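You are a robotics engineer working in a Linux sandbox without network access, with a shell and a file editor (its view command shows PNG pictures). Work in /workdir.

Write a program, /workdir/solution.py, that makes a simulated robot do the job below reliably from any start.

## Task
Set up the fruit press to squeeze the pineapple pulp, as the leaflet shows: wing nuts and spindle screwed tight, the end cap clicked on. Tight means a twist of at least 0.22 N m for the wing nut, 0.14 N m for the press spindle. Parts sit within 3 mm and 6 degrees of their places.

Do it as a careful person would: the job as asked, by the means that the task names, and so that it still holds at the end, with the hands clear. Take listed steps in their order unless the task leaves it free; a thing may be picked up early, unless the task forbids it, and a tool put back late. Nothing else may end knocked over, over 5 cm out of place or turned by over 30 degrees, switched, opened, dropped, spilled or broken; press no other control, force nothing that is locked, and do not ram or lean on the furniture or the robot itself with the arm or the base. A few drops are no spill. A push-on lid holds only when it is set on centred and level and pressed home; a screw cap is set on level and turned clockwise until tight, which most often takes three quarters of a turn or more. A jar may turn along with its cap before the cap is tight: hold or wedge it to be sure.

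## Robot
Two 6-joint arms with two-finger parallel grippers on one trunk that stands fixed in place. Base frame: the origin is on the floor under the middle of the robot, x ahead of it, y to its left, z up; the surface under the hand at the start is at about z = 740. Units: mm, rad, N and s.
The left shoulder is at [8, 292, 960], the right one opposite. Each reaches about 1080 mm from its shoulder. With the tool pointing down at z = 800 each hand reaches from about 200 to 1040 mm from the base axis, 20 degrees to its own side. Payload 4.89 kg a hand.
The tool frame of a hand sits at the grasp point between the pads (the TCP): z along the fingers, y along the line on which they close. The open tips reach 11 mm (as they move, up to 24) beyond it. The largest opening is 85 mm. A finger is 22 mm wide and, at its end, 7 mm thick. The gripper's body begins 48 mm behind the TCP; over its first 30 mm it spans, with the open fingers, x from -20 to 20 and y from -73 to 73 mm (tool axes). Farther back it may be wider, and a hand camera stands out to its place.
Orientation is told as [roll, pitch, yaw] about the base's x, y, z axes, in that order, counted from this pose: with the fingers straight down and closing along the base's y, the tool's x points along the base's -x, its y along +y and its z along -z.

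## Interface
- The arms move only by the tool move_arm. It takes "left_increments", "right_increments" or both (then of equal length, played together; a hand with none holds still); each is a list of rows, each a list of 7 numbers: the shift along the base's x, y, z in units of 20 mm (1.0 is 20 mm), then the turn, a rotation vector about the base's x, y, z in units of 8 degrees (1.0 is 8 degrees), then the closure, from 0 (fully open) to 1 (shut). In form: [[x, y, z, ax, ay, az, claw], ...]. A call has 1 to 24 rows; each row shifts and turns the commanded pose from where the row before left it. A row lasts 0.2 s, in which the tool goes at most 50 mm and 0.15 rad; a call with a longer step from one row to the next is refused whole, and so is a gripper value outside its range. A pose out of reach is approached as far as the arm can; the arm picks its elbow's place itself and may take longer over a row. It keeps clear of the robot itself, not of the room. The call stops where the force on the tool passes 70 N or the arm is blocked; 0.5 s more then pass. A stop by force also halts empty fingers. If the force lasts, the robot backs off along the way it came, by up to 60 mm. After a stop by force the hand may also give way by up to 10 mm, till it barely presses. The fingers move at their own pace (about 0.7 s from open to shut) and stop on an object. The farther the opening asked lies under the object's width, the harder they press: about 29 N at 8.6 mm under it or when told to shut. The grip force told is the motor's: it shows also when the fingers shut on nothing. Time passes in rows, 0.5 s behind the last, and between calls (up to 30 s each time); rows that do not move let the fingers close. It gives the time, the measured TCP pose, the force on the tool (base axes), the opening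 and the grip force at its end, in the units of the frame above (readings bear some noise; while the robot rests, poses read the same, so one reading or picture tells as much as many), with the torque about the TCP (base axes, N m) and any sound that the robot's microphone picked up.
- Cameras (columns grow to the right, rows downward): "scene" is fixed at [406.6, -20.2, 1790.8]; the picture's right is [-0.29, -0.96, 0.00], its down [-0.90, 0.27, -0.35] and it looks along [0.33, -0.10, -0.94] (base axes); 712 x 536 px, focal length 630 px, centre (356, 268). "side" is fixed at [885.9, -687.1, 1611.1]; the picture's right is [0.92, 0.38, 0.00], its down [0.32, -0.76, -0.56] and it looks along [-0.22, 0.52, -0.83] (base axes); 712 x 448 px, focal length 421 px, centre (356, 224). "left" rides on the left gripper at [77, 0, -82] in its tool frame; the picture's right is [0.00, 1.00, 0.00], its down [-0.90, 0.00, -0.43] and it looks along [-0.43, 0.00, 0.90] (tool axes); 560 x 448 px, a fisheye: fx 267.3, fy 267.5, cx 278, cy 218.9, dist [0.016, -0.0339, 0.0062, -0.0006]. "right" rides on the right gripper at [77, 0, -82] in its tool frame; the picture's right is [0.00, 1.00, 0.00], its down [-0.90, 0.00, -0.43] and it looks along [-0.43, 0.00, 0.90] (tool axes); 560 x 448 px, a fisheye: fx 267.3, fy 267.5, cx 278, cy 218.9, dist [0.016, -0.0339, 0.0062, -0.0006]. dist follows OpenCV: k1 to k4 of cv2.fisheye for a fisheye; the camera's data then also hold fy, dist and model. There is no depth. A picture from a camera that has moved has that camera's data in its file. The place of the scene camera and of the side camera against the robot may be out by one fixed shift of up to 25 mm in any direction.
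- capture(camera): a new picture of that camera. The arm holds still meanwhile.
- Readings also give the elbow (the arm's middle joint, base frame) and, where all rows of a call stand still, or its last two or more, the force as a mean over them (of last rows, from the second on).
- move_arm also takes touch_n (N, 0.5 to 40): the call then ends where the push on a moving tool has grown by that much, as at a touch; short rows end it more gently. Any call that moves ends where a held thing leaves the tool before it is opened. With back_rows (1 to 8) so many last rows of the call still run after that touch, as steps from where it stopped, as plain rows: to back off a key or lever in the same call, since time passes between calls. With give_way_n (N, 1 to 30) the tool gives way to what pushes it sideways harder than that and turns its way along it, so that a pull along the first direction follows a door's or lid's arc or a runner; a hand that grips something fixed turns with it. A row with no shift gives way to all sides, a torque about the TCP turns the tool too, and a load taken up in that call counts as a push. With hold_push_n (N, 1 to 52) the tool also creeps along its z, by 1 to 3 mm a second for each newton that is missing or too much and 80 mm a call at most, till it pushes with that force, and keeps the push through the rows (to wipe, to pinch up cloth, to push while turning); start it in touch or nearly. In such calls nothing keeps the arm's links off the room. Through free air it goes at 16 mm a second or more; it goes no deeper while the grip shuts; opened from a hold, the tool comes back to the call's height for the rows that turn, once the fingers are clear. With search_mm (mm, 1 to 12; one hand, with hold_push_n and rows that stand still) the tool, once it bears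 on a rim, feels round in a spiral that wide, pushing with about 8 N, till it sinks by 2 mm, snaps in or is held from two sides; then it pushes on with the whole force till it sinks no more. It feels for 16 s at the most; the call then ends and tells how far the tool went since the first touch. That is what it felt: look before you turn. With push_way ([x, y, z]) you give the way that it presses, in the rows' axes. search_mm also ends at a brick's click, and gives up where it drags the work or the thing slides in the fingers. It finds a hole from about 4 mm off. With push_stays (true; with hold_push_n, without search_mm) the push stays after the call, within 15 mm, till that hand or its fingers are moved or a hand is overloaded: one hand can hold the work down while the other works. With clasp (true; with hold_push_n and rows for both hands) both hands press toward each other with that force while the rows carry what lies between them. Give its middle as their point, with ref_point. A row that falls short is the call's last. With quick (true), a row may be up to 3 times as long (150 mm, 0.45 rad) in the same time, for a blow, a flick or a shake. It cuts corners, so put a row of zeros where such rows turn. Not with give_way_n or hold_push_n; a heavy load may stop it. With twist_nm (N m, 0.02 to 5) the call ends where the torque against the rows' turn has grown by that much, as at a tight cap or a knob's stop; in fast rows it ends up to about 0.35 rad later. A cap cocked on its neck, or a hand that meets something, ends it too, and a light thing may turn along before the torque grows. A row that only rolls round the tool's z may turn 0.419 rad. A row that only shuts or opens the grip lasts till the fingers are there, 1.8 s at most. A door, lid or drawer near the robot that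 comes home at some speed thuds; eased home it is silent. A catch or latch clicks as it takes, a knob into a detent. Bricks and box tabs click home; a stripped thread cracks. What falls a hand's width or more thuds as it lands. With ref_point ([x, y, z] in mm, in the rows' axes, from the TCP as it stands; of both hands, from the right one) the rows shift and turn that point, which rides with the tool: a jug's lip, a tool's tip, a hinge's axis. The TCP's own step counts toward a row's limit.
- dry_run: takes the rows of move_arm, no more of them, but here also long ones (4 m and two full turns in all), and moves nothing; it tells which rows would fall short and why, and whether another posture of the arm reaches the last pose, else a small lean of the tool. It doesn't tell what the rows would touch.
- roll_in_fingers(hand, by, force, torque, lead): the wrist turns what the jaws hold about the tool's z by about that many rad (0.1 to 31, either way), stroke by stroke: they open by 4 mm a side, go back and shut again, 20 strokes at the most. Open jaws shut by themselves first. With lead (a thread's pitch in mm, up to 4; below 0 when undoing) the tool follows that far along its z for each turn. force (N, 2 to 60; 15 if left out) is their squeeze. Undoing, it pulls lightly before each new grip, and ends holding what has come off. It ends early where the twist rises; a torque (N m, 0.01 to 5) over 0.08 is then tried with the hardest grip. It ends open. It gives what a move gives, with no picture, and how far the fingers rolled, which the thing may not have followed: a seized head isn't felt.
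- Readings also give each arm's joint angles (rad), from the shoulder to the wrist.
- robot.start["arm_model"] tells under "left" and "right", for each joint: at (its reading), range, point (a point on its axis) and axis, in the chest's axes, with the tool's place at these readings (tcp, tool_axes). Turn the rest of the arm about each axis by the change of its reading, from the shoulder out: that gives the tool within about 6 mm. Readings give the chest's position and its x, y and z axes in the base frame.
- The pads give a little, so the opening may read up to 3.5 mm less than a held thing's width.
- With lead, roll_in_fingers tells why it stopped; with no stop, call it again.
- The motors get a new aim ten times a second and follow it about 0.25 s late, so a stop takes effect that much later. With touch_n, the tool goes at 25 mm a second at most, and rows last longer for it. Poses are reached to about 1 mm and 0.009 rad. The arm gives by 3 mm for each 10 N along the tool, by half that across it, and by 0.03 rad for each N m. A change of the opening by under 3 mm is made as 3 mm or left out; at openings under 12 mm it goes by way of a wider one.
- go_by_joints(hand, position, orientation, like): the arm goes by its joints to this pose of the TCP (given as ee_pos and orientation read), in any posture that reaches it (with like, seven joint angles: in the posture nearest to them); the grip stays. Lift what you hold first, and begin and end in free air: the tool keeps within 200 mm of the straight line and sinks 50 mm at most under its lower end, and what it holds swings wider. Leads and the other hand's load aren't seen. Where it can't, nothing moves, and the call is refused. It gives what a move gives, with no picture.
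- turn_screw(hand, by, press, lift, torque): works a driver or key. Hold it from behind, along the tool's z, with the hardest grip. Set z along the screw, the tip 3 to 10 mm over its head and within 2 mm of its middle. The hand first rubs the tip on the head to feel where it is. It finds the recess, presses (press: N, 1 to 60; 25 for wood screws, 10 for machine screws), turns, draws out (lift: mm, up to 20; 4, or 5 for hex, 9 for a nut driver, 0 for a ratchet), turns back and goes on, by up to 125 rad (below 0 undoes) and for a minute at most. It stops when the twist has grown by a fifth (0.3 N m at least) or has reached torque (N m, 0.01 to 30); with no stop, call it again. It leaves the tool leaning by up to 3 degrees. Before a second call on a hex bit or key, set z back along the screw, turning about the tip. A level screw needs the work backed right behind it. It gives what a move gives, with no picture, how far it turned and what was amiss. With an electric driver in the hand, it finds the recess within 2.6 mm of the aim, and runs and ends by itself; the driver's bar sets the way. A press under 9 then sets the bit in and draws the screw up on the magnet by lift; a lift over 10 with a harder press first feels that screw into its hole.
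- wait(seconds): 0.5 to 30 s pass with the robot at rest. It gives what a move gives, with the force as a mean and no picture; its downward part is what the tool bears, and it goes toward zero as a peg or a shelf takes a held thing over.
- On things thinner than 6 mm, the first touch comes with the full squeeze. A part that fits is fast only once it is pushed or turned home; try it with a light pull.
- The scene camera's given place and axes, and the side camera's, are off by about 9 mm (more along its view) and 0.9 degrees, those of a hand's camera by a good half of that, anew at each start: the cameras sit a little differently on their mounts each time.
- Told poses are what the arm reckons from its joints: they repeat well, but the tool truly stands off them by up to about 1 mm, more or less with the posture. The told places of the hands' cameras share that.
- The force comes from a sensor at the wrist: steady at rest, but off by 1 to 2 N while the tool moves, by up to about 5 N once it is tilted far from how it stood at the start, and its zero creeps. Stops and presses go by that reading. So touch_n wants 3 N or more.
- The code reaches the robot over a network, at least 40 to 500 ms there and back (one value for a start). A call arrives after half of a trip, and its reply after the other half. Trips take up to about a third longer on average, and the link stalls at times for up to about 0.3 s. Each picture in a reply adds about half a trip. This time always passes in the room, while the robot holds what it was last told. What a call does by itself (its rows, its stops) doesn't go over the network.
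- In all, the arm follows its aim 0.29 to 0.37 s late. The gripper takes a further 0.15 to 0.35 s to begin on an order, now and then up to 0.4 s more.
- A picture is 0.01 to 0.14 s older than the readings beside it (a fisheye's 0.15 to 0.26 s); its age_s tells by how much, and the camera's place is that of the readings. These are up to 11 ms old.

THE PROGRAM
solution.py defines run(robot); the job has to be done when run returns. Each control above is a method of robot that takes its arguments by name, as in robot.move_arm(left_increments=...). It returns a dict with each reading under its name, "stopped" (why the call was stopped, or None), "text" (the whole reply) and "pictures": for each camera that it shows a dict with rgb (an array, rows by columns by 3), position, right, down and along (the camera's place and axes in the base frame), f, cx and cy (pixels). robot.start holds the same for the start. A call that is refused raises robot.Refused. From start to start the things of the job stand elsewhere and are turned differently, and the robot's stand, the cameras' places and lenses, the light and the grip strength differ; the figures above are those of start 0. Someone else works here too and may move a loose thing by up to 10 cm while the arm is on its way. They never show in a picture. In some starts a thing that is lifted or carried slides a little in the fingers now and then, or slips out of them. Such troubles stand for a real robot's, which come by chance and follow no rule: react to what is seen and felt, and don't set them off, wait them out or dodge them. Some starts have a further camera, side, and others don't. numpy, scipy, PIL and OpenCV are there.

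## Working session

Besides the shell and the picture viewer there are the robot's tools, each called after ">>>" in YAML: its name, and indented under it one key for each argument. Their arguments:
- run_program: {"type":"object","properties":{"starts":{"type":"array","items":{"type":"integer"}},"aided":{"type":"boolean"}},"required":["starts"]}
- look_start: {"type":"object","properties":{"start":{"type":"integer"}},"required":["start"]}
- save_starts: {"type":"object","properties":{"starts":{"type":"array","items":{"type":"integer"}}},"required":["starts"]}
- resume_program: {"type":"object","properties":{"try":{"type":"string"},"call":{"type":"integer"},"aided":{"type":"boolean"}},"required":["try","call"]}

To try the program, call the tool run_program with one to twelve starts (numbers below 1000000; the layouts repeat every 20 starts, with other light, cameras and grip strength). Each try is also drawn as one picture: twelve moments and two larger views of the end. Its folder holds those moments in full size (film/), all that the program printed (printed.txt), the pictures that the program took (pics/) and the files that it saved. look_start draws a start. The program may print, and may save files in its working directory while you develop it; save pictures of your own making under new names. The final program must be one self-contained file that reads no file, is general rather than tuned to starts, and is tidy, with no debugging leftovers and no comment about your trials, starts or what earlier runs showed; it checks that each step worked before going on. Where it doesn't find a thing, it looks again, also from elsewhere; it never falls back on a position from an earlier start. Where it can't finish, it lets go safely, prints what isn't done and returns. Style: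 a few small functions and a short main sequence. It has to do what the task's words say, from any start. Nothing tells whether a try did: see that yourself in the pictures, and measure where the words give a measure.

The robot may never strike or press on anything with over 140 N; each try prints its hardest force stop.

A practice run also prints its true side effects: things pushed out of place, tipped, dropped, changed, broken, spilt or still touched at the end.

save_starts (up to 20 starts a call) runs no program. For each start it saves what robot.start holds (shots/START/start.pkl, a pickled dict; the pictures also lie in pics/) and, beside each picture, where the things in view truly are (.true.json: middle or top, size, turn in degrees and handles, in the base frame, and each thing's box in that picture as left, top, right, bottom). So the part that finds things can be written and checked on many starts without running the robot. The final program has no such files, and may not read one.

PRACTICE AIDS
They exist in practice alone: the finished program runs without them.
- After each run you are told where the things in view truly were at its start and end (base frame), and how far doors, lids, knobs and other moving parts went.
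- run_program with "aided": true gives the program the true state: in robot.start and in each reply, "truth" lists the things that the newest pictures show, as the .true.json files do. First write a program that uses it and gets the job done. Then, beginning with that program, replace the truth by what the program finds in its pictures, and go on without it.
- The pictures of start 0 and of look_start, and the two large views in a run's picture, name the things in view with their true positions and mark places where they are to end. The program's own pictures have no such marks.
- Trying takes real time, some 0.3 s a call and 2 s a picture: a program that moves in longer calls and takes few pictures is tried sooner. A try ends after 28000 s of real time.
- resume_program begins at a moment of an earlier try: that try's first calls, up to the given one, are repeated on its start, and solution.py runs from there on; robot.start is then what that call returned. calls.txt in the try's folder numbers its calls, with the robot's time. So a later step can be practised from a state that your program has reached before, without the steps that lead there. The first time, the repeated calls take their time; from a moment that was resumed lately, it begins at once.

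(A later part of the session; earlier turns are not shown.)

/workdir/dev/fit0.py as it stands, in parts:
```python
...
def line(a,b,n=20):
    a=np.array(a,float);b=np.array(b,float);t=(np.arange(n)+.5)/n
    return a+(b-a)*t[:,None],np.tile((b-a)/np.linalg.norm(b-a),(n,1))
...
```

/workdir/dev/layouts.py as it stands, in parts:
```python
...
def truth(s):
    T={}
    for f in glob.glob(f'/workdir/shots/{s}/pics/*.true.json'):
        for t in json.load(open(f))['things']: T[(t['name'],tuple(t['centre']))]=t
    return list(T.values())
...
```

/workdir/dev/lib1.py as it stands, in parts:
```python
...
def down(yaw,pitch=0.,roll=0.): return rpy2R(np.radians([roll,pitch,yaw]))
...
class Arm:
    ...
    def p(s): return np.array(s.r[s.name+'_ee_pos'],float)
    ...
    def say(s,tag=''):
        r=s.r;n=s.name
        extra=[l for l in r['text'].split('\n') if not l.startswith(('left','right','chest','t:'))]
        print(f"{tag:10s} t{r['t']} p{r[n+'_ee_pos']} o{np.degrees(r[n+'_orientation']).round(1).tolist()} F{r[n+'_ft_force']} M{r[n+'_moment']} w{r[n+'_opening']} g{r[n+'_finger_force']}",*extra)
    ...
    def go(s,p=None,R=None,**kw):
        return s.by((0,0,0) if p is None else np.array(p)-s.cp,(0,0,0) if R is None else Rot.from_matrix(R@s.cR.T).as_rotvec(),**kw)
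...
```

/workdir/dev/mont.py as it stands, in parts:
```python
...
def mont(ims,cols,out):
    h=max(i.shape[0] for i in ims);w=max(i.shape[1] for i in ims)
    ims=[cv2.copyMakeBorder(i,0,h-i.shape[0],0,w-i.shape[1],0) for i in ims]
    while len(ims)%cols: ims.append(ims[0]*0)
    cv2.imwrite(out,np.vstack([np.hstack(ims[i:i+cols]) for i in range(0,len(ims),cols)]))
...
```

```bash
cd /workdir && cat dev/cam0.py dev/fit0.py dev/c1.py dev/layouts.py; tail -30 runs/008_start0/printed.txt
```

```text
import numpy as np, cv2, pickle
from scipy.spatial.transform import Rotation as Rot
class Cam:
    def __init__(s,pic,fix=np.zeros(6)):
        s.pic=pic; s.rgb=pic['rgb']
        R=np.array([pic['right'],pic['down'],pic['along']]).T
        u,_,vt=np.linalg.svd(R);R=u@vt
        s.c=np.array(pic['position'])+R@fix[:3]; s.R=R@Rot.from_rotvec(fix[3:]).as_matrix()
        s.f=np.array([pic['f'],pic.get('fy',pic['f'])]); s.pp=np.array([pic['cx'],pic['cy']]); s.k=pic.get('dist')
    def proj(s,P):
        v=(np.asarray(P,float)-s.c)@s.R
        if s.k is None: return v[...,:2]/v[...,2:]*s.f+s.pp
        r=np.hypot(v[...,0],v[...,1])+1e-9; t=np.arctan2(r,v[...,2]); t2=t*t; k=s.k
        td=t*(1+t2*(k[0]+t2*(k[1]+t2*(k[2]+t2*k[3]))))
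        return v[...,:2]*(td/r)[...,None]*s.f+s.pp
    def ray(s,uv):
        m=(np.asarray(uv,float)-s.pp)/s.f; td=np.linalg.norm(m,axis=-1)+1e-12; t=td.copy();k=s.k
        for _ in range(12):
            t2=t*t;t=td/(1+t2*(k[0]+t2*(k[1]+t2*(k[2]+t2*k[3]))))
        v=np.concatenate([m*(np.sin(t)/td)[...,None],np.cos(t)[...,None]],-1)
        return v@s.R.T
    def at(s,uv,z):
        d=s.ray(uv); return s.c+d*((z-s.c[2])/d[...,2])[...,None]
    def plane(s,o,ex,ey,half,res):
        nx,ny=int(half[0]/res),int(half[1]/res)
        a,b=np.meshgrid(np.arange(-nx,nx+1)*res,np.arange(-ny,ny+1)*res)
        uv=s.proj(np.array(o)+a[...,None]*np.array(ex)+b[...,None]*np.array(ey)).astype(np.float32)
        return cv2.remap(s.rgb,uv[...,0],uv[...,1],cv2.INTER_CUBIC)[...,::-1].copy()
def grid(im,res,step,off=(0,0),flip=False):
    h,w=im.shape[:2];cx,cy=w//2,h//2;o=im.copy()
    for i in range(-60,61):
        x=int(round(cx+(i*step-off[0]%step)/res));y=int(round(cy+(i*step+(off[1]%step if flip else -(off[1]%step)))/res))
        cv2.line(o,(x,0),(x,h),(255,0,255),1);cv2.line(o,(0,y),(w,y),(255,0,255),1)
        if i%2==0:
            cv2.putText(im,f'{i*step+off[0]-off[0]%step:.0f}',(x+2,12),0,.4,(0,0,255));cv2.putText(im,f'{(-i if flip else i)*step+off[1]-off[1]%step:.0f}',(2,y-2),0,.4,(0,0,255))
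    return cv2.addWeighted(im,.75,o,.25,0)
from cam0 import *; from mont import mont
from scipy.optimize import least_squares
from scipy.ndimage import map_coordinates
S=pickle.load(open('/workdir/runs/003_start0/survey.pkl','rb'))
def ring(r,z,c=(0,0),eye=None,side=0,step=2.):
    n=max(16,int(2*np.pi*r/step)) if np.isscalar(step) and step>0 else -step
    a=np.arange(n)*2*np.pi/n; u=np.c_[np.cos(a),np.sin(a),0*a]
    P=u*r+[c[0],c[1],z];T=np.c_[-u[:,1],u[:,0],0*a]
    return P,T
def line(a,b,n=20):
    a=np.array(a,float);b=np.array(b,float);t=(np.arange(n)+.5)/n
    return a+(b-a)*t[:,None],np.tile((b-a)/np.linalg.norm(b-a),(n,1))
def rect(x0,x1,y0,y1,z,n=(40,12)):
    return cat([line([x0,y0,z],[x1,y0,z],n[0]),line([x1,y0,z],[x1,y1,z],n[1]),line([x1,y1,z],[x0,y1,z],n[0]),line([x0,y1,z],[x0,y0,z],n[1])])
def cat(l): return np.vstack([e[0] for e in l]),np.vstack([e[1] for e in l])
def place(E,pose):
    R=Rot.from_euler('z',pose[2]).as_matrix();return E[0]@R.T+[pose[0],pose[1],0],E[1]@R.T
def match(cam,E,L):
    P,T=E;uv=cam.proj(P);t=cam.proj(P+T*.1)-uv;t/=np.linalg.norm(t,axis=1)[:,None];n=np.c_[t[:,1],-t[:,0]]
    s=np.arange(-L-.5,L+.51,.25);q=uv[:,None]+n[:,None]*s[None,:,None]
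    im=cam.rgb.astype(np.float32)
    pr=sum(cv2.remap(im,(q[...,0]+k*t[:,None,0]).astype(np.float32),(q[...,1]+k*t[:,None,1]).astype(np.float32),cv2.INTER_CUBIC) for k in(-1,0,1))/3
    g=np.linalg.norm(pr[:,4:]-pr[:,:-4],axis=2);s=s[2:-2]
    pk=(g[:,1:-1]>=g[:,2:])&(g[:,1:-1]>g[:,:-2]);sc=np.minimum(g[:,1:-1],60)**.5*pk*np.exp(-.5*(s[1:-1]/L)**2);i=sc.argmax(1)+1;r=np.arange(len(i))
    a,b,c=g[r,i-1],g[r,i],g[r,i+1];off=s[i]+.25*np.clip(.5*(a-c)/np.minimum(a-2*b+c,-1e-6),-.5,.5)
    ok=(sc.max(1)>0)&(b>6)&(np.hypot(*(uv-cam.pp).T)<270)&(uv[:,1]>2)&(uv[:,1]<370)&~((uv[:,1]>250)&(abs(uv[:,0]-278)>85))
    return uv+n*off[:,None],n,ok
def draw(cam,E,half=None,z=3,c=None):
    uv=cam.proj(E[0]);c=np.round((uv.min(0)+uv.max(0))/2 if c is None else c)
    half=half or np.ptp(uv,axis=0).max()/2+10; z=240/half
    M=np.array([[z,0,240-z*c[0]],[0,z,240-z*c[1]]]);im=cv2.warpAffine(cam.rgb[...,::-1],M,(480,480),flags=cv2.INTER_CUBIC)
    for p in uv@M[:,:2].T+M[:,2]: cv2.circle(im,tuple(int(v) for v in np.round(p*8)),6,(255,0,255),-1,cv2.LINE_AA,3)
    return im
def triang(cams,uvs):
    A=np.zeros((3,3));b=np.zeros(3)
    for c,u in zip(cams,uvs):
        d=c.ray(u);M=np.eye(3)-np.outer(d,d);A+=M;b+=M@c.c
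    return np.linalg.solve(A,b)
from fit0 import *
# rough start: model of crossbar + frame, per view shifts, then joint
def bar(d): return cat([rect(-d['bl'],d['bl'],-d['bw'],d['bw'],d['bz'],(50,8)),ring(d['br'],d['bz2'],step=-24),ring(d['bh'],d['bz2'],step=-16),ring(d['hr'],d['bz'],(d['hx'],0),step=-16),ring(d['hr'],d['bz'],(-d['hx'],0),step=-16)])
def frame(d): return cat([rect(-d['fx'],d['fx'],-d['fy'],d['fy'],d['fz'],(50,30))])
D=dict(bl=108,bw=16,bz=756,br=14,bz2=764,bh=6.3,hr=4.7,hx=92,fx=111,fy=70,fz=804)
poses=dict(bar=[656,-380,np.radians(-99)],frame=[717.8,-95.4,np.radians(-84)])
M=dict(bar=bar,frame=frame)
out={};PS={}
for arm in('right','left'):
  V=[v for v in S if v['arm']==arm and v['name'] in M]
  fix=np.zeros(6)
  keys=[k for k in D if arm=='right' and k not in('bl','bw','fx')]
  def unpack(x):
    d=dict(D);d.update(zip(keys,x[12:]));return x[:6],dict(bar=x[6:9],frame=x[9:12]),d
  x=np.r_[fix,poses['bar'],poses['frame'],[D[k] for k in keys]]
  x0=x.copy()
  for it,L in enumerate([8,8,8,6,6,4,3,2,2,1.5,1.5]):
    f,ps,d=unpack(x);ms=[]
    for v in V:
        cam=Cam(v['pic'],f);E=place(M[v['name']](d),ps[v['name']])
        if it==0:
            best=None
            for dx in range(-10,11,2):
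              for dy in range(-10,11,2):
                E2=(E[0]+[dx,dy,0],E[1]);q,n,ok=match(cam,E2,2);uv=cam.proj(E2[0])
                gi=cam.__dict__.setdefault('g',np.linalg.norm(np.dstack([cv2.Sobel(cv2.GaussianBlur(cam.rgb,(0,0),1.2),cv2.CV_32F,1,0),cv2.Sobel(cv2.GaussianBlur(cam.rgb,(0,0),1.2),cv2.CV_32F,0,1)]),axis=2))
                sc=map_coordinates(gi,uv.T[::-1],order=1).sum()
                if best is None or sc>best[0]:best=(sc,E2)
            ms.append(match(cam,best[1],3))
        else: ms.append(match(cam,E,L))
    def res(x):
        f,ps,d=unpack(x);r=[]
        for v,(q,n,ok) in zip(V,ms):
            r.append(((Cam(v['pic'],f).proj(place(M[v['name']](d),ps[v['name']])[0])-q)*n).sum(1)[ok])
        return np.r_[np.concatenate(r),(x-x0)*np.r_[[.02]*3,[10]*3,[.01]*(len(x)-6)]]
    x=least_squares(res,x,loss='cauchy',f_scale=max(.4,L/6),x_scale='jac').x
  f,ps,d=unpack(x);print(arm,np.round(f[:3],2),np.round(np.degrees(f[3:]),2),{k:np.round([p[0],p[1],np.degrees(p[2])],2) for k,p in ps.items()},{k:round(float(v),2) for k,v in d.items()},np.median(abs(res(x))))
  D=d;out[arm]=f;PS[arm]=ps
  for v,(q,n,ok) in zip(V,ms):
    cam=Cam(v['pic'],f);fn=lambda p:((cam.proj(place(M[v['name']](d),p)[0]+[0,0,p[3]])-q)*n).sum(1)[ok]
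    p0=np.r_[ps[v['name']],0];p=least_squares(fn,p0,loss='cauchy',f_scale=.3).x
    print('  ',v['name'],v['yaw'],v['tilt'],np.round((p-p0)*[1,1,57.3,1],2),np.median(abs(fn(p0))).round(2),np.median(abs(fn(p))).round(2))
pickle.dump(out,open('fix0.pkl','wb'))
ims=[]
for v in S:
    if v['name'] in M and (v['arm'],v['name'],v['yaw'],v['tilt']) in [('right','bar',0,5),('right','bar',120,45),('right','frame',70,25),('left','frame',0,25),('left','frame',-70,25),('left','frame',6,25)]:
        ims.append(draw(Cam(v['pic'],out[v['arm']]),place(M[v['name']](D),PS[v['arm']][v['name']])))
mont(ims,3,'/tmp/a.png')
import json,glob,pickle,numpy as np
def truth(s):
    T={}
    for f in glob.glob(f'/workdir/shots/{s}/pics/*.true.json'):
        for t in json.load(open(f))['things']: T[(t['name'],tuple(t['centre']))]=t
    return list(T.values())
def slack(p,z,side):
    d=np.hypot(p[0]-60,p[1]-420*side); return np.hypot(np.sqrt(816**2-(z+242-960)**2)+100,134)-d
if __name__=='__main__':
  for s in range(20):
    T={t['name']:t for t in truth(s)};f=T['press frame'];a=np.radians(f['yaw']);ex=np.array([np.cos(a),np.sin(a)]);ey=np.array([-ex[1],ex[0]])
    c=np.array(f['centre'][:2])+34*ey
    o=f'{s:2d} axis {c.round()} '
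    for side in(-1,1): o+=' | '+'RL'[side>0]+' '+' '.join(f'{v:5.0f}' for v in[slack(c,1047,side),slack(c+90*ex,1003,side),slack(c-90*ex,1003,side),slack(c-105*ey,840,side)])
    o+=' | Lpick '+' '.join(f"{slack(T[n]['centre'],z,1):5.0f}" for n,z in[('crossbar',790),('wing nut',790),('end cap',790),('press spindle',880),('hand wheel',790),('juice pan',790),('perforated sleeve',820)])
    o+=' | Rpick '+' '.join(f"{slack(T[n]['centre'],z,-1):5.0f}" for n,z in[('press spindle',880),('hand wheel',790)])
    print(o)
pre        t361.9 p[806.9, -483.9, 779.8] o[0.2, 0.0, -3.7] F[-0.1, -0.2, 0.9] M[0.03, -0.03, 0.03] w38.0 g0.1
spoke      t364.9 p[807.1, -484.0, 771.5] o[0.2, 0.1, -3.7] F[-1.9, 0.7, 4.6] M[-0.12, 0.02, -0.01] w38.0 g0.3 stopped in row 12 (right hand): the force on the tool changed by as much as was asked; the commanded pose now lies on the row's line, as far along as the tool got
grip       t367.2 p[806.8, -483.9, 773.4] o[0.2, 0.0, -3.7] F[0.5, 0.0, 0.0] M[-0.02, 0.05, 0.03] w26.0 g28.8
           t368.7 p[806.7, -484.0, 843.4] o[0.2, 0.1, -3.7] F[-0.4, -0.1, -0.5] M[0.02, -0.07, 0.0] w26.0 g28.6
   truth [('hand wheel', [805.0, -484.0, 818.0], 174.0, 0, [810.0, 826.0])]
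pre        t377.6 p[717.4, -94.5, 1049.9] o[-0.2, -0.1, -5.7] F[-0.2, -0.5, 0.2] M[0.08, -0.02, 0.02] w26.0 g28.6
   truth [('hand wheel', [716.0, -94.0, 1025.0], 172.0, 0, [1016.0, 1034.0])]
touch      t381.6 p[718.6, -95.0, 1022.1] o[-0.2, -0.1, -5.7] F[0.7, -0.7, 0.6] M[0.01, -0.05, 0.02] w26.0 g29.2 stopped in row 17 (right hand): the force on the tool changed by as much as was asked; the commanded pose now lies on the row's line, as far along as the tool got
   truth [('hand wheel', [718.0, -95.0, 997.0], 172.0, 9, [981.0, 1013.0])]
grip       t383.2 p[717.5, -94.8, 1021.9] o[-0.2, -0.1, -5.7] F[-0.3, -0.6, 0.2] M[0.09, -0.08, 0.02] w40.5 g0.1
   truth [('hand wheel', [718.0, -95.0, 990.0], 170.0, 0, [982.0, 999.0])]
pre        t393.7 p[553.9, -485.2, 777.6] o[-0.1, 0.0, 5.6] F[-0.6, -0.2, 0.3] M[0.04, -0.09, 0.04] w36.3 g0.1
grip       t395.2 p[553.9, -485.2, 777.7] o[-0.1, 0.0, 5.6] F[-0.3, 0.0, 0.5] M[-0.01, -0.04, 0.03] w20.7 g28.7
           t396.8 p[553.9, -484.9, 837.8] o[-0.1, 0.0, 5.6] F[-0.3, -0.2, -0.1] M[0.04, -0.06, 0.02] w20.7 g28.7
   truth [('end cap', [553.0, -485.0, 818.0], -84.0, 0, [808.0, 827.0])]
pre        t406.3 p[717.4, -94.8, 1045.8] o[0.1, 0.0, 5.6] F[-0.6, -0.4, 0.4] M[0.06, -0.1, 0.03] w20.7 g29.0
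   truth [('end cap', [716.0, -95.0, 1026.0], -84.0, 0, [1016.0, 1035.0])]
touch      t409.4 p[717.8, -94.7, 1038.8] o[0.1, 0.0, 5.6] F[0.1, 0.0, 0.9] M[0.0, -0.13, 0.03] w20.7 g28.7 stopped in row 11 (right hand): the force on the tool changed by as much as was asked; the commanded pose now lies on the row's line, as far along as the tool got
   truth [('end cap', [717.0, -95.0, 1019.0], -84.0, 0, [1009.0, 1028.0])]
push       t410.9 p[717.5, -94.7, 1038.9] o[0.0, -0.2, 5.6] F[2.3, -0.7, 2.3] M[-0.01, -0.14, 0.03] w20.7 g28.6
push       t412.3 p[718.0, -94.8, 1038.4] o[0.0, -0.2, 5.6] F[1.3, -0.6, 5.1] M[-0.02, -0.13, 0.04] w20.7 g28.5
push       t413.6 p[718.2, -95.1, 1037.6] o[0.0, -0.4, 5.6] F[3.0, -1.4, 6.7] M[0.0, -0.14, 0.04] w20.7 g28.6
push       t415.0 p[718.3, -95.0, 1033.7] o[0.0, -0.2, 5.6] F[2.0, -0.8, 1.2] M[-0.05, -0.14, 0.02] w20.7 g28.6
push       t416.4 p[718.5, -94.9, 1032.4] o[0.0, -0.2, 5.6] F[2.0, -1.1, 2.1] M[0.01, -0.17, 0.02] w20.7 g28.7
push       t417.7 p[718.6, -95.0, 1030.5] o[0.0, -0.2, 5.6] F[2.1, -1.1, 1.8] M[0.0, -0.16, 0.03] w20.7 g28.8
push       t419.1 p[718.5, -95.1, 1030.1] o[0.0, -0.3, 5.6] F[4.9, -1.9, 3.3] M[0.03, -0.19, 0.02] w20.7 g29.1
push       t420.4 p[718.6, -95.0, 1030.0] o[0.0, -0.2, 5.6] F[2.1, -1.3, 5.2] M[0.02, -0.12, 0.04] w20.7 g28.6
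push       t421.8 p[718.5, -95.0, 1029.5] o[0.0, -0.4, 5.6] F[4.9, -1.7, 8.7] M[0.02, -0.15, 0.02] w20.7 g28.7
push       t423.1 p[718.4, -95.2, 1029.4] o[0.0, -0.5, 5.6] F[4.9, -2.1, 11.5] M[0.05, -0.13, 0.04] w20.7 g28.8
   truth [('end cap', [718.0, -95.0, 1010.0], -84.0, 5, [999.0, 1020.0])]
```

View /workdir/start0/pics/000_scene.png

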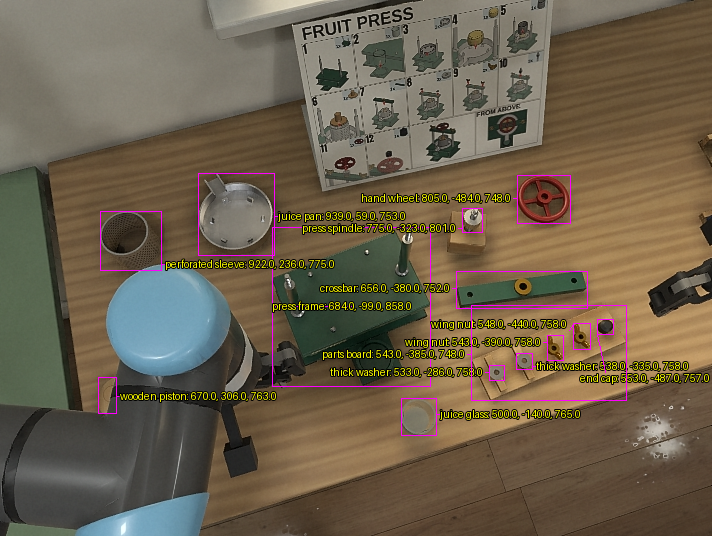

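```bash
cd /workdir && cat dev/mont.py; cat dev/e6.py; python -c "
import sys; sys.path.insert(0,'dev')
from layouts import *
for t in truth(0): print(t)
"; ls runs/008_start0 runs/008_start0/*/ | head -60; cat runs/008_start0/calls.txt | tail -5
```

```text
import sys,pickle,cv2,numpy as np
def mont(ims,cols,out):
    h=max(i.shape[0] for i in ims);w=max(i.shape[1] for i in ims)
    ims=[cv2.copyMakeBorder(i,0,h-i.shape[0],0,w-i.shape[1],0) for i in ims]
    while len(ims)%cols: ims.append(ims[0]*0)
    cv2.imwrite(out,np.vstack([np.hstack(ims[i:i+cols]) for i in range(0,len(ims),cols)]))
def load(n,run='002_start0'): return pickle.load(open(f'/workdir/runs/{run}/v_{n}.pkl','rb'))
def crop(n,half=110,z=3,c=(278,219),run='002_start0'):
    im=load(n,run)['rgb'][...,::-1]
    return cv2.resize(im[c[1]-half:c[1]+half,c[0]-half:c[0]+half],None,fx=z,fy=z,interpolation=cv2.INTER_CUBIC)
def run(robot):
    R=Arm(robot,'right');R.r=robot.wait(seconds=.5);R.w=15
    for k in range(3):
        R.by(rv=[0,0,-np.radians(50)],om=.3,hold_push_n=4,twist_nm=.12);R.say('turn')
    R.truth('spindle')
    for k in range(10):
        R.by(w=42);R.by(rv=[0,0,np.radians(300)],om=.41);R.grip(15)
        R.by(rv=[0,0,-np.radians(300)],om=.4,hold_push_n=2,twist_nm=.12);R.say('turn');st=R.r['stopped']
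        R.truth('spindle')
        if st:break
    for k in range(12):
        R.by(rv=[0,0,-np.radians(2)],hold=2);R.say('more')
        if R.r['right_moment'][2]>.28:break
    R.grip(45);R.by([0,0,60],hold=2);R.truth('spindle','spindle_done');R.truth('frame')
    def pre(g,Rg): R.go(g+[0,0,10],Rg);R.go(g+[0,0,5],Rg);R.go(g,Rg,hold=1);R.say('pre')
    ax=np.array([717.9,-94.6,0])
    g=np.array([806,-482.4,780]);Rg=down(-6)
    R.over([700,-400,0],Rg,1060,w=38);R.go([g[0],g[1],900]);pre(g,Rg);R.by([0,0,-15],v=1,touch_n=3);R.say('spoke');R.by([0,0,2]);R.grip(10);R.by([0,0,70],hold=2);R.say();R.truth('wheel','wheel_held')
    g=ax+[0,0,1050];R.over([700,-400,0],Rg,1060);R.over(g,Rg,1060);pre(g,Rg);R.truth('wheel','wheel_over');R.by([0,0,-40],v=2,touch_n=4);R.say('touch');R.truth('wheel','wheel_in')
    R.grip(40);R.by([0,0,50],hold=2);R.truth('wheel','wheel_set')
    b=np.array([544.5,-389.0,0]);bx=dirn(-84.3)
    g=b+97.4*bx+[0,0,778];Rg=down(5.7)
    R.over(g,Rg,1060,w=36);pre(g,Rg);R.grip(5);R.by([0,0,60],hold=2);R.say();R.truth('cap','cap_held')
    g=ax+[0,0,1046];R.over(g,Rg,1060);pre(g,Rg);R.truth('cap','cap_over');R.by([0,0,-20],v=1,touch_n=4);R.say('touch');R.truth('cap','cap_on')
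    for k in range(10):
        R.by([0,0,-1.5],hold=2);R.say('push')
        if R.r['right_ft_force'][2]>48:break
    R.truth('cap','cap_pushed')
{'name': 'press frame', 'centre': [684.0, -99.0, 858.0], 'size': [222.0, 208.0, 236.0], 'yaw': -84.0, 'tilt': 0, 'foot_top_z': [740.0, 976.0], 'box': [78, 159, 252, 342]}
{'name': 'juice glass', 'centre': [500.0, -140.0, 765.0], 'size': [54.0, 53.0, 50.0], 'yaw': -139.0, 'tilt': 0, 'foot_top_z': [740.0, 790.0], 'box': [117, 101, 162, 142]}
{'name': 'juice pan', 'centre': [939.0, 59.0, 753.0], 'size': [130.0, 162.0, 26.0], 'yaw': 106.0, 'tilt': 0, 'foot_top_z': [740.0, 766.0], 'box': [238, 292, 300, 345]}
{'name': 'perforated sleeve', 'centre': [922.0, 236.0, 775.0], 'size': [80.0, 80.0, 70.0], 'yaw': -169.0, 'tilt': 0, 'foot_top_z': [740.0, 810.0], 'box': [330, 297, 376, 347]}
{'name': 'pineapple pulp bundle', 'centre': [653.0, 175.0, 763.0], 'size': [58.0, 58.0, 36.0], 'yaw': -93.0, 'tilt': 0, 'foot_top_z': [745.0, 781.0], 'box': [320, 186, 355, 224]}
{'name': 'wooden piston', 'centre': [670.0, 306.0, 763.0], 'size': [71.0, 71.0, 46.0], 'yaw': 176.0, 'tilt': 0, 'foot_top_z': [740.0, 786.0], 'box': [383, 191, 419, 228]}
{'name': 'crossbar', 'centre': [656.0, -380.0, 752.0], 'size': [216.0, 32.0, 24.0], 'yaw': -99.0, 'tilt': 0, 'foot_top_z': [740.0, 764.0], 'box': [35, 192, 107, 225]}
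{'name': 'thick washer', 'centre': [533.0, -286.0, 758.0], 'size': [24.0, 24.0, 4.0], 'yaw': -84.0, 'tilt': 0, 'foot_top_z': [756.0, 760.0], 'box': [75, 142, 88, 157]}
{'name': 'thick washer', 'centre': [538.0, -335.0, 758.0], 'size': [24.0, 24.0, 4.0], 'yaw': -84.0, 'tilt': 0, 'foot_top_z': [756.0, 760.0], 'box': [59, 148, 71, 162]}
{'name': 'hand wheel', 'centre': [805.0, -484.0, 748.0], 'size': [93.0, 93.0, 16.0], 'yaw': 174.0, 'tilt': 0, 'foot_top_z': [740.0, 756.0], 'box': [47, 246, 75, 280]}
{'name': 'wing nut', 'centre': [543.0, -390.0, 758.0], 'size': [42.0, 18.0, 21.0], 'yaw': 6.0, 'tilt': 0, 'foot_top_z': [748.0, 769.0], 'box': [41, 149, 57, 173]}
{'name': 'wing nut', 'centre': [548.0, -440.0, 758.0], 'size': [42.0, 18.0, 21.0], 'yaw': 6.0, 'tilt': 0, 'foot_top_z': [748.0, 769.0], 'box': [30, 155, 44, 178]}
{'name': 'press spindle', 'centre': [775.0, -323.0, 801.0], 'size': [30.0, 30.0, 112.0], 'yaw': -113.0, 'tilt': 0, 'foot_top_z': [745.0, 857.0], 'box': [71, 261, 97, 292]}
{'name': 'end cap', 'centre': [553.0, -487.0, 757.0], 'size': [21.0, 21.0, 19.0], 'yaw': -84.0, 'tilt': 0, 'foot_top_z': [748.0, 767.0], 'box': [23, 164, 33, 176]}
{'name': 'parts board', 'centre': [543.0, -385.0, 748.0], 'size': [250.0, 70.0, 16.0], 'yaw': -84.0, 'tilt': 0, 'foot_top_z': [740.0, 756.0], 'box': [19, 124, 105, 186]}
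{'name': 'small saucer', 'centre': [653.0, 175.0, 748.0], 'size': [110.0, 110.0, 16.0], 'yaw': -93.0, 'tilt': 0, 'foot_top_z': [740.0, 756.0], 'box': [304, 170, 367, 232]}
runs/008_start0:
calls.txt
film
film.png
pics
printed.txt
solution.py
v_cap_held.pkl
v_cap_on.pkl
v_cap_over.pkl
v_cap_pushed.pkl
v_frame.pkl
v_spindle.pkl
v_spindle_done.pkl
v_wheel_held.pkl
v_wheel_in.pkl
v_wheel_over.pkl
v_wheel_set.pkl

runs/008_start0/film/:
00_107s.png
01_119s.png
02_142s.png
03_161s.png
04_179s.png
05_199s.png
06_234s.png
07_262s.png
08_292s.png
09_326s.png
10_382s.png
11_423s.png

runs/008_start0/pics/:
201_right.json
201_right.png
206_right.json
206_right.png
212_right.json
212_right.png
218_right.json
218_right.png
224_right.json
224_right.png
229_right.json
229_right.png
235_right.json
235_right.png
241_right.json
241_right.png
246_right.json
246_right.png
261_right.json
261_right.png
262_right.json
262_right.png
274_right.json
274_right.png
281_right.json
281_right.png
266 419.1 s move_arm
267 420.4 s move_arm
268 421.8 s move_arm
269 423.1 s move_arm
270 423.2 s capture
```

```bash
cd /workdir && python dev/layouts.py; python - <<'E'
import sys; sys.path.insert(0,'dev')
from layouts import *
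import matplotlib
E
python - <<'E'
import sys; sys.path.insert(0,'/workdir/dev')
from layouts import *
import cv2
ims=[]
for s in range(20):
    im=np.full((330,480,3),255,np.uint8)
    def P(p): return (int(200-p[1]/3.2+20),int(330-(p[0]-200)/3.2))
    for t in truth(s):
        a=np.radians(t['yaw']);ex=np.array([np.cos(a),np.sin(a)]);ey=np.array([-ex[1],ex[0]]);c=np.array(t['centre'][:2]);h=np.array(t['size'][:2])/2
        pts=np.array([P(c+ex*h[0]*i+ey*h[1]*j) for i,j in[(-1,-1),(1,-1),(1,1),(-1,1)]])
        cv2.polylines(im,[pts],True,(0,0,0),1)
        if t['name'] in('press frame','juice pan'): cv2.line(im,P(c),P(c-ey*h[1]),(0,0,255),2)
        if t['name']=='press frame':
            for k in(-1,1): cv2.circle(im,P(c+34*ey+k*90*ex),3,(0,150,0),-1)
        if t['name'] not in('thick washer','wing nut','end cap','small saucer','press frame'): cv2.putText(im,t['name'].split()[-1][:4],(P(c)[0]-12,P(c)[1]+4),0,.35,(200,0,0))
    for sd in(-1,1): cv2.circle(im,P([60,420*sd]),int(857/3.2),(180,180,255),1)
    cv2.putText(im,str(s),(5,20),0,.7,(0,0,255),2);cv2.rectangle(im,(0,0),(479,329),(0,0,0))
    ims.append(im[20:290])
from mont import mont
mont(ims,4,'/tmp/a.png')
E
```

```text
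 0 axis [718. -95.]  | R   124   168   106   281 | L    22   -26    99   153 | Lpick   -75   -66  -110  -121  -249   -28    38 | Rpick   188   175
 1 axis [695.   1.]  | R    96   158    61   241 | L    96    60   161   240 | Lpick    28   -26   -68     9  -136   150   224 | Rpick   213   253
 2 axis [ 705. -167.]  | R   165   217   138   316 | L   -15   -54    54   126 | Lpick   -91   -95  -135  -106  -245   185    52 | Rpick   231   194
 3 axis [ 614. -156.]  | R   244   235   276   201 | L    58   151    -2    58 | Lpick  -103  -110  -153  -113  -242   198   200 | Rpick   250   243
 4 axis [546. -65.]  | R   256   346   196   252 | L   171   245   125   304 | Lpick    -9   -50   -90    52  -167   141   210 | Rpick   184   272
 5 axis [ 755. -101.]  | R    93   149    63   242 | L   -11   -46    52   134 | Lpick   -94   -84  -124  -142  -230   106   186 | Rpick   117   144
 6 axis [ 767. -113.]  | R    87   124    76   247 | L   -28   -76    51   102 | Lpick  -124   -33   -70   -40  -235   186   286 | Rpick   284   271
 7 axis [620. -52.]  | R   187   246   155   335 | L   125    78   201   257 | Lpick     2    42    -4   -12  -108   313   166 | Rpick   304   301
 8 axis [689.  67.]  | R    62    25   127    33 | L   136   198   102   105 | Lpick    40    74    43   -77  -149   208   142 | Rpick    95   225
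 9 axis [845. -99.]  | R    10    81   -32   147 | L   -83   -95   -44    76 | Lpick  -139  -113  -149  -179  -350    49    91 | Rpick    69    72
10 axis [518. -30.]  | R   256   345   197   250 | L   216   286   173   352 | Lpick    18   102    58    59   -17   153   305 | Rpick   196   272
11 axis [632.  37.]  | R   125    81   198   102 | L   169   230   135   137 | Lpick    17   111    72   -37  -121    94   155 | Rpick   124   159
12 axis [ 755. -101.]  | R    93   136    76   250 | L   -11   -56    64   123 | Lpick  -127   -17   -59  -121  -211   114   184 | Rpick   167   190
13 axis [651.   2.]  | R   131    82   208   112 | L   133   186   107    97 | Lpick    26    31   -11    -8  -161   187   177 | Rpick   212   276
14 axis [803.  69.]  | R   -32     3   -41   128 | L    35   -12   113   166 | Lpick   -36     8   -26   -99  -140   117   190 | Rpick    42   100
15 axis [581.  30.]  | R   169   214   149   129 | L   206   313   135   274 | Lpick  -125    77    40     5   -32   299   127 | Rpick   197   301
16 axis [830.  43.]  | R   -41    12   -66   111 | L     0   -32    61   147 | Lpick   -42    -3   -43  -146  -221   124    61 | Rpick    74   120
17 axis [ 645. -139.]  | R   208   306   144   216 | L    48   128    -1   176 | Lpick   -95   -45   -88   -67  -188   214   -11 | Rpick   214   222
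18 axis [ 725. -135.]  | R   134   182   111   288 | L    -9   -51    63   128 | Lpick  -146  -127  -168  -243  -139    44   -38 | Rpick    54    76
19 axis [825. -30.]  | R    -1    53   -28   150 | L   -30   -61    29   118 | Lpick     3    56    22   -83  -101   100    50 | Rpick   104   229Traceback (most recent call last):
  File "<stdin>", line 3, in <module>
ModuleNotFoundError: No module named 'matplotlib'
```

View /tmp/a.png

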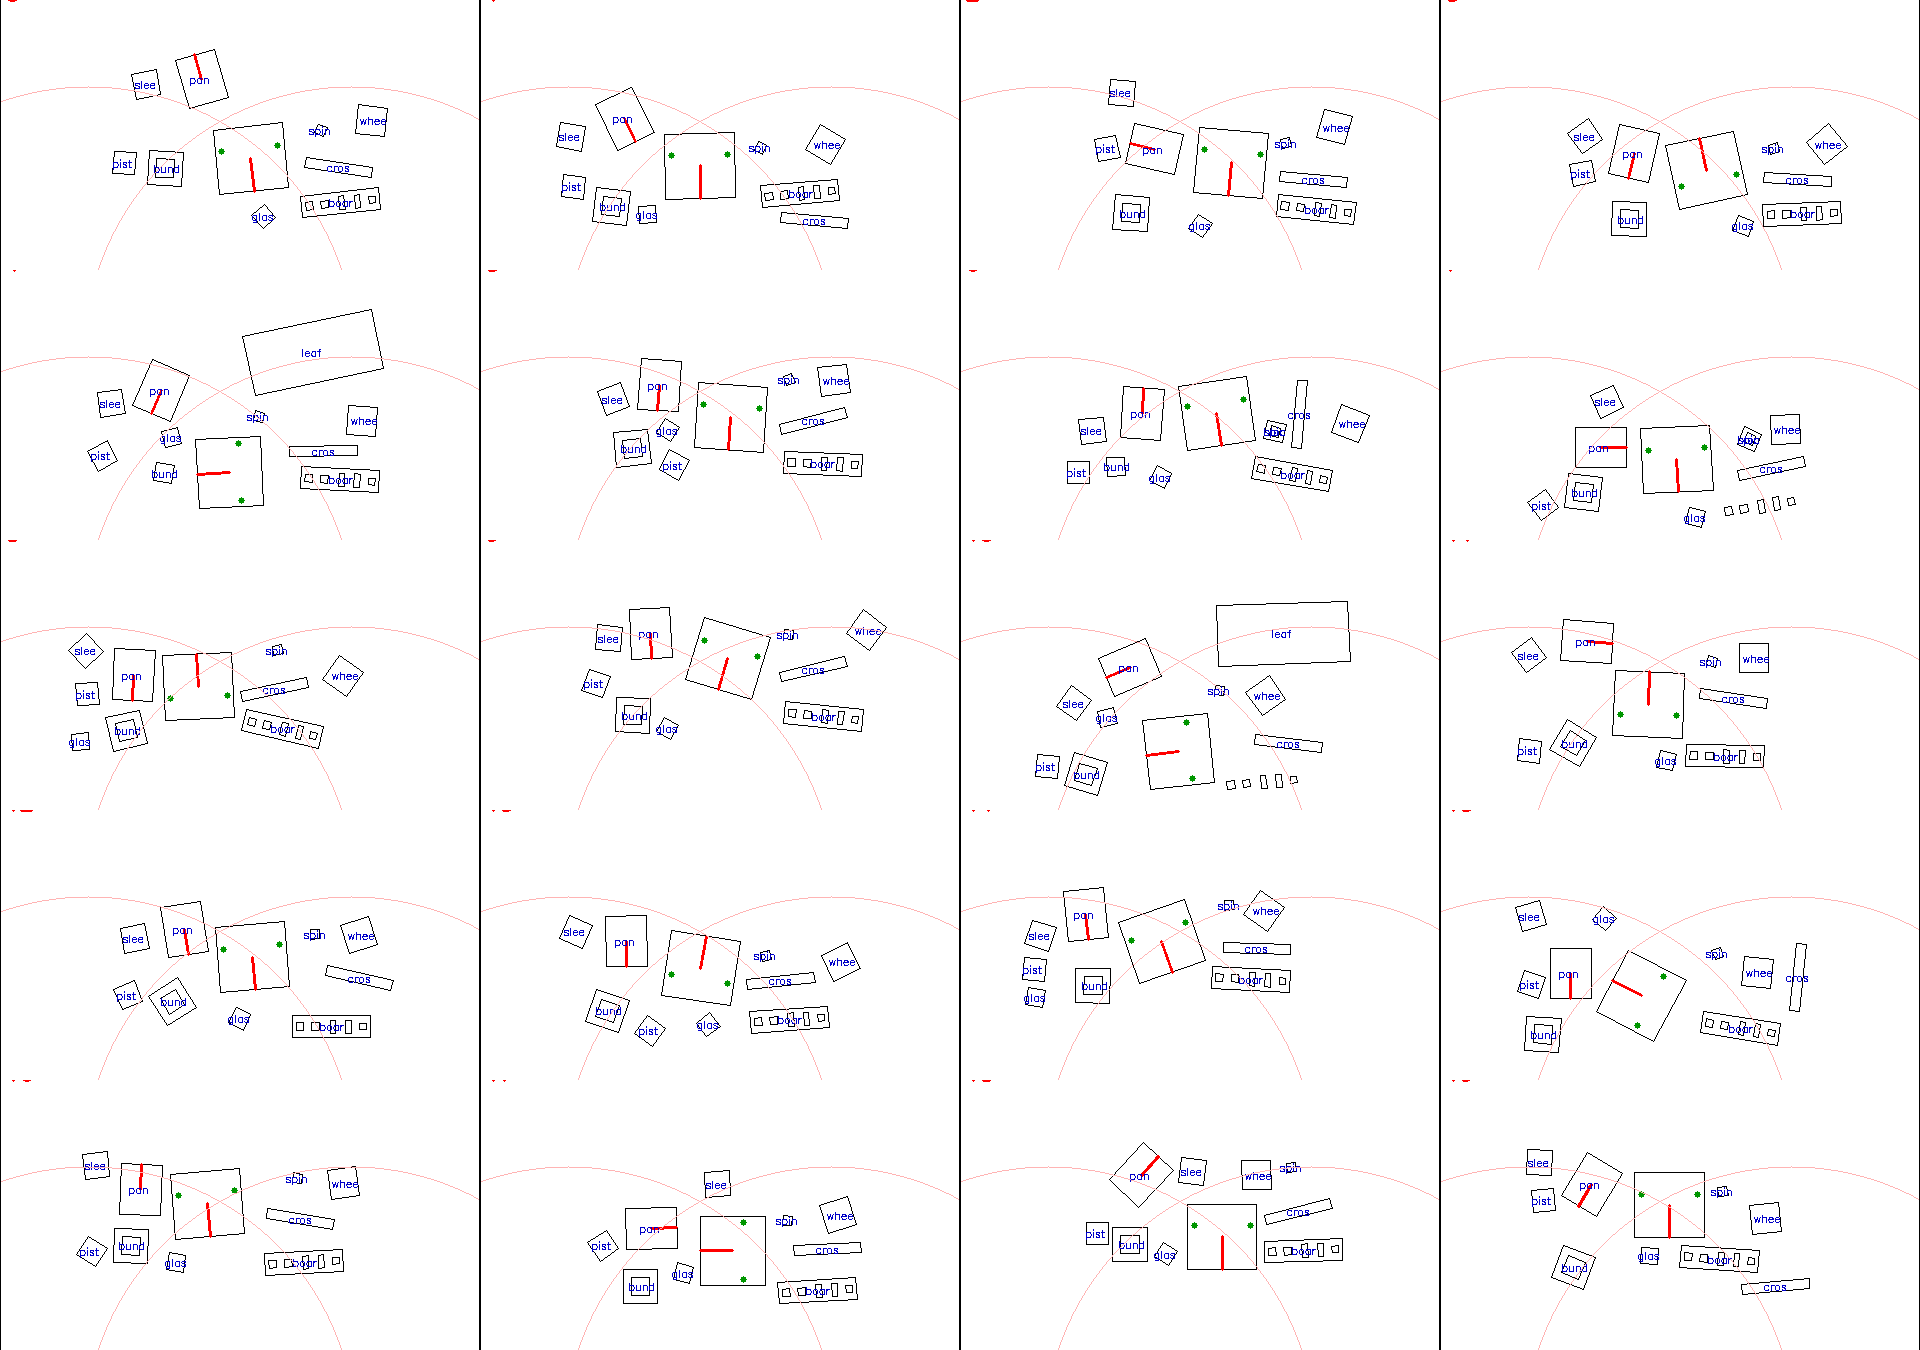

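```bash
cd /workdir && cat > dev/e7.py <<'E'
def run(robot):
    R=Arm(robot,'right');L=Arm(robot,'left')
    R.go([600,-230,1100],down(0),hold=2)
    L.go([600,150,1200],down(0));L.go([600,150,1200],down(-90));L.go([600,110,1230],down(-90,-55),hold=3);L.say()
    for yaw,w in[(0,85),(90,85),(90,40),(90,10),(45,85)]:
        R.go([600,-230,1100],down(yaw),w=w,hold=4)
        r=robot.capture(camera='left')
        pickle.dump(dict(pic=r['pictures']['left'],p=R.p,R=R.R,w=R.r['right_opening']),open(f'v_{yaw}_{w}.pkl','wb'))
    R.say()
E
cat dev/lib1.py dev/e7.py > solution.py
```

```text
(no output)
```

>>> run_program:
  starts: [0,1,2,3]

```text
start 0: the program ran to its end; ended at 24 s after 14 calls; force stops 0; side effects: none; picture: runs/009_start0/film.png
truly, at the start (base frame, mm): press frame middle [684.0, -99.0, 858.0], turned -84.0 degrees; juice glass middle [500.0, -140.0, 765.0], turned -139.0 degrees; juice pan middle [939.0, 59.0, 753.0], turned 106.0 degrees; perforated sleeve middle [922.0, 236.0, 775.0], turned -169.0 degrees; pineapple pulp bundle middle [653.0, 175.0, 763.0], turned -93.0 degrees; wooden piston middle [670.0, 306.0, 763.0], turned 176.0 degrees; crossbar middle [656.0, -380.0, 752.0], turned -99.0 degrees; thick washer middle [533.0, -286.0, 758.0], turned -84.0 degrees; thick washer middle [538.0, -335.0, 758.0], turned -84.0 degrees; hand wheel middle [805.0, -484.0, 748.0], turned 174.0 degrees; wing nut middle [543.0, -390.0, 758.0], turned 6.0 degrees; wing nut middle [548.0, -440.0, 758.0], turned 6.0 degrees; press spindle middle [775.0, -323.0, 801.0], turned -113.0 degrees; end cap middle [553.0, -487.0, 757.0], turned -84.0 degrees; parts board middle [543.0, -385.0, 748.0], turned -84.0 degrees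; small saucer middle [653.0, 175.0, 748.0], turned -93.0 degrees
truly, at the end (base frame, mm): press frame middle [684.0, -99.0, 858.0], turned -84.0 degrees; juice glass middle [500.0, -140.0, 765.0], turned -139.0 degrees; juice pan middle [939.0, 59.0, 753.0], turned 106.0 degrees; perforated sleeve middle [922.0, 236.0, 775.0], turned -169.0 degrees; pineapple pulp bundle middle [653.0, 175.0, 763.0], turned -93.0 degrees; wooden piston middle [670.0, 306.0, 763.0], turned 176.0 degrees; crossbar middle [656.0, -380.0, 752.0], turned -99.0 degrees; thick washer middle [533.0, -286.0, 758.0], turned -84.0 degrees; thick washer middle [538.0, -335.0, 758.0], turned -84.0 degrees; hand wheel middle [805.0, -484.0, 748.0], turned 174.0 degrees; wing nut middle [543.0, -390.0, 758.0], turned 6.0 degrees; wing nut middle [548.0, -440.0, 758.0], turned 6.0 degrees; press spindle middle [775.0, -323.0, 801.0], turned -113.0 degrees; end cap middle [553.0, -487.0, 757.0], turned -84.0 degrees; parts board middle [543.0, -385.0, 748.0], turned -84.0 degrees; spindle block middle [775.0, -323.0, 762.0], turned -113.0 degrees
           t9.8 p[599.9, 109.7, 1229.8] o[0.3, -55.1, -90.4] F[-0.1, -0.5, -1.4] M[-0.2, -0.08, 0.09] w85.1 g0.0
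           t23.8 p[599.5, -229.5, 1100.0] o[0.1, 0.0, 45.1] F[-0.7, -0.2, 0.1] M[0.03, -0.11, 0.01] w85.1 g0.1

start 1: the program ran to its end; ended at 24 s after 14 calls; force stops 0; side effects: none; picture: runs/009_start1/film.png
truly, at the start (base frame, mm): press frame middle [661.0, 0.0, 858.0], turned -89.0 degrees; juice glass middle [505.0, 167.0, 765.0], turned 93.0 degrees; juice pan middle [812.0, 241.0, 753.0], turned -64.0 degrees; perforated sleeve middle [755.0, 413.0, 775.0], turned -10.0 degrees; pineapple pulp bundle middle [531.0, 283.0, 763.0], turned -96.0 degrees; wooden piston middle [594.0, 404.0, 763.0], turned -96.0 degrees; crossbar middle [486.0, -367.0, 752.0], turned 85.0 degrees; thick washer middle [563.0, -221.0, 758.0], turned -85.0 degrees; thick washer middle [568.0, -270.0, 758.0], turned -85.0 degrees; hand wheel middle [729.0, -401.0, 748.0], turned -121.0 degrees; wing nut middle [573.0, -325.0, 758.0], turned 5.0 degrees; wing nut middle [578.0, -375.0, 758.0], turned 5.0 degrees; press spindle middle [719.0, -194.0, 801.0], turned -115.0 degrees; end cap middle [582.0, -422.0, 757.0], turned -85.0 degrees; parts board middle [573.0, -320.0, 748.0], turned -85.0 degrees; small saucer middle [531.0, 283.0, 748.0], turned -96.0 degrees
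truly, at the end (base frame, mm): press frame middle [661.0, 0.0, 858.0], turned -89.0 degrees; juice glass middle [505.0, 167.0, 765.0], turned 93.0 degrees; juice pan middle [812.0, 241.0, 753.0], turned -64.0 degrees; perforated sleeve middle [755.0, 413.0, 775.0], turned -10.0 degrees; pineapple pulp bundle middle [531.0, 283.0, 763.0], turned -96.0 degrees; wooden piston middle [594.0, 404.0, 763.0], turned -96.0 degrees; crossbar middle [486.0, -367.0, 752.0], turned 85.0 degrees; thick washer middle [563.0, -221.0, 758.0], turned -85.0 degrees; thick washer middle [568.0, -270.0, 758.0], turned -85.0 degrees; hand wheel middle [729.0, -401.0, 748.0], turned -121.0 degrees; wing nut middle [573.0, -325.0, 758.0], turned 5.0 degrees; wing nut middle [578.0, -375.0, 758.0], turned 5.0 degrees; press spindle middle [719.0, -194.0, 801.0], turned -115.0 degrees; end cap middle [582.0, -422.0, 757.0], turned -85.0 degrees; spindle block middle [719.0, -194.0, 762.0], turned -115.0 degrees; parts board middle [573.0, -320.0, 748.0], turned -85.0 degrees
           t9.6 p[600.7, 110.1, 1230.4] o[0.2, -54.9, -90.1] F[3.4, -3.6, 1.4] M[0.38, 0.3, -0.36] w85.3 g0.1
           t23.3 p[600.0, -229.7, 1100.1] o[-0.1, -0.1, 45.1] F[-0.2, 0.0, -0.5] M[0.0, -0.02, -0.01] w84.8 g0.1

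start 2: the program ran to its end; ended at 26 s after 14 calls; force stops 0; side effects: none; picture: runs/009_start2/film.png
truly, at the start (base frame, mm): press frame middle [671.0, -164.0, 858.0], turned -95.0 degrees; juice glass middle [469.0, -66.0, 765.0], turned -124.0 degrees; juice pan middle [715.0, 81.0, 753.0], turned 167.0 degrees; perforated sleeve middle [895.0, 186.0, 775.0], turned -5.0 degrees; pineapple pulp bundle middle [510.0, 156.0, 763.0], turned -94.0 degrees; wooden piston middle [717.0, 233.0, 763.0], turned -169.0 degrees; crossbar middle [617.0, -427.0, 752.0], turned -95.0 degrees; thick washer middle [533.0, -336.0, 758.0], turned -96.0 degrees; thick washer middle [528.0, -386.0, 758.0], turned -96.0 degrees; hand wheel middle [785.0, -495.0, 748.0], turned -105.0 degrees; wing nut middle [521.0, -441.0, 758.0], turned -6.0 degrees; wing nut middle [516.0, -490.0, 758.0], turned -6.0 degrees; press spindle middle [734.0, -340.0, 801.0], turned -79.0 degrees; end cap middle [511.0, -537.0, 757.0], turned -96.0 degrees; parts board middle [522.0, -436.0, 748.0], turned -96.0 degrees; small saucer middle [510.0, 156.0, 748.0], turned -94.0 degrees
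truly, at the end (base frame, mm): press frame middle [671.0, -164.0, 858.0], turned -95.0 degrees; juice glass middle [469.0, -66.0, 765.0], turned -124.0 degrees; juice pan middle [715.0, 81.0, 753.0], turned 167.0 degrees; perforated sleeve middle [895.0, 186.0, 775.0], turned -5.0 degrees; pineapple pulp bundle middle [510.0, 156.0, 763.0], turned -94.0 degrees; wooden piston middle [717.0, 233.0, 763.0], turned -169.0 degrees; crossbar middle [617.0, -427.0, 752.0], turned -95.0 degrees; thick washer middle [533.0, -336.0, 758.0], turned -96.0 degrees; thick washer middle [528.0, -386.0, 758.0], turned -96.0 degrees; hand wheel middle [785.0, -495.0, 748.0], turned -105.0 degrees; wing nut middle [521.0, -441.0, 758.0], turned -6.0 degrees; wing nut middle [516.0, -490.0, 758.0], turned -6.0 degrees; press spindle middle [734.0, -340.0, 801.0], turned -79.0 degrees; end cap middle [511.0, -537.0, 757.0], turned -96.0 degrees; spindle block middle [734.0, -340.0, 762.0], turned -79.0 degrees; parts board middle [522.0, -436.0, 748.0], turned -96.0 degrees
           t9.8 p[600.1, 110.0, 1230.0] o[-0.3, -55.0, -89.8] F[1.1, 0.4, -0.3] M[-0.12, 0.1, -0.23] w85.2 g0.1
           t25.2 p[599.6, -229.5, 1099.8] o[0.1, 0.0, 45.1] F[0.3, -0.6, 0.5] M[0.1, 0.04, 0.03] w85.2 g0.0

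start 3: the program ran to its end; ended at 27 s after 14 calls; force stops 0; side effects: none; picture: runs/009_start3/film.png
truly, at the start (base frame, mm): press frame middle [647.0, -149.0, 858.0], turned 102.0 degrees; juice glass middle [469.0, -266.0, 765.0], turned 69.0 degrees; juice pan middle [701.0, 83.0, 753.0], turned -103.0 degrees; perforated sleeve middle [756.0, 239.0, 775.0], turned -55.0 degrees; pineapple pulp bundle middle [491.0, 98.0, 763.0], turned -91.0 degrees; wooden piston middle [637.0, 248.0, 763.0], turned -78.0 degrees; crossbar middle [618.0, -441.0, 752.0], turned -94.0 degrees; thick washer middle [505.0, -355.0, 758.0], turned -88.0 degrees; thick washer middle [506.0, -405.0, 758.0], turned -88.0 degrees; hand wheel middle [730.0, -533.0, 748.0], turned 130.0 degrees; wing nut middle [508.0, -460.0, 758.0], turned 2.0 degrees; wing nut middle [509.0, -510.0, 758.0], turned 2.0 degrees; press spindle middle [717.0, -364.0, 801.0], turned -76.0 degrees; end cap middle [511.0, -557.0, 757.0], turned -88.0 degrees; parts board middle [508.0, -455.0, 748.0], turned -88.0 degrees; small saucer middle [491.0, 98.0, 748.0], turned -91.0 degrees
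truly, at the end (base frame, mm): press frame middle [647.0, -149.0, 858.0], turned 102.0 degrees; juice glass middle [469.0, -266.0, 765.0], turned 69.0 degrees; juice pan middle [701.0, 83.0, 753.0], turned -103.0 degrees; perforated sleeve middle [756.0, 239.0, 775.0], turned -55.0 degrees; pineapple pulp bundle middle [491.0, 98.0, 763.0], turned -91.0 degrees; wooden piston middle [637.0, 248.0, 763.0], turned -78.0 degrees; crossbar middle [618.0, -441.0, 752.0], turned -94.0 degrees; thick washer middle [505.0, -355.0, 758.0], turned -88.0 degrees; thick washer middle [506.0, -405.0, 758.0], turned -88.0 degrees; hand wheel middle [730.0, -533.0, 748.0], turned 130.0 degrees; wing nut middle [508.0, -460.0, 758.0], turned 2.0 degrees; wing nut middle [509.0, -510.0, 758.0], turned 2.0 degrees; press spindle middle [717.0, -364.0, 801.0], turned -76.0 degrees; end cap middle [511.0, -557.0, 757.0], turned -88.0 degrees; spindle block middle [717.0, -364.0, 762.0], turned -76.0 degrees; parts board middle [508.0, -455.0, 748.0], turned -88.0 degrees
           t10.7 p[599.5, 110.0, 1230.6] o[0.3, -54.8, -90.3] F[-1.1, 0.2, -2.1] M[-0.25, -0.12, 0.08] w85.1 g0.1
           t26.3 p[599.9, -229.2, 1099.8] o[0.0, -0.1, 44.9] F[-0.1, -0.4, -0.2] M[0.05, -0.02, 0.0] w85.1 g0.2
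```

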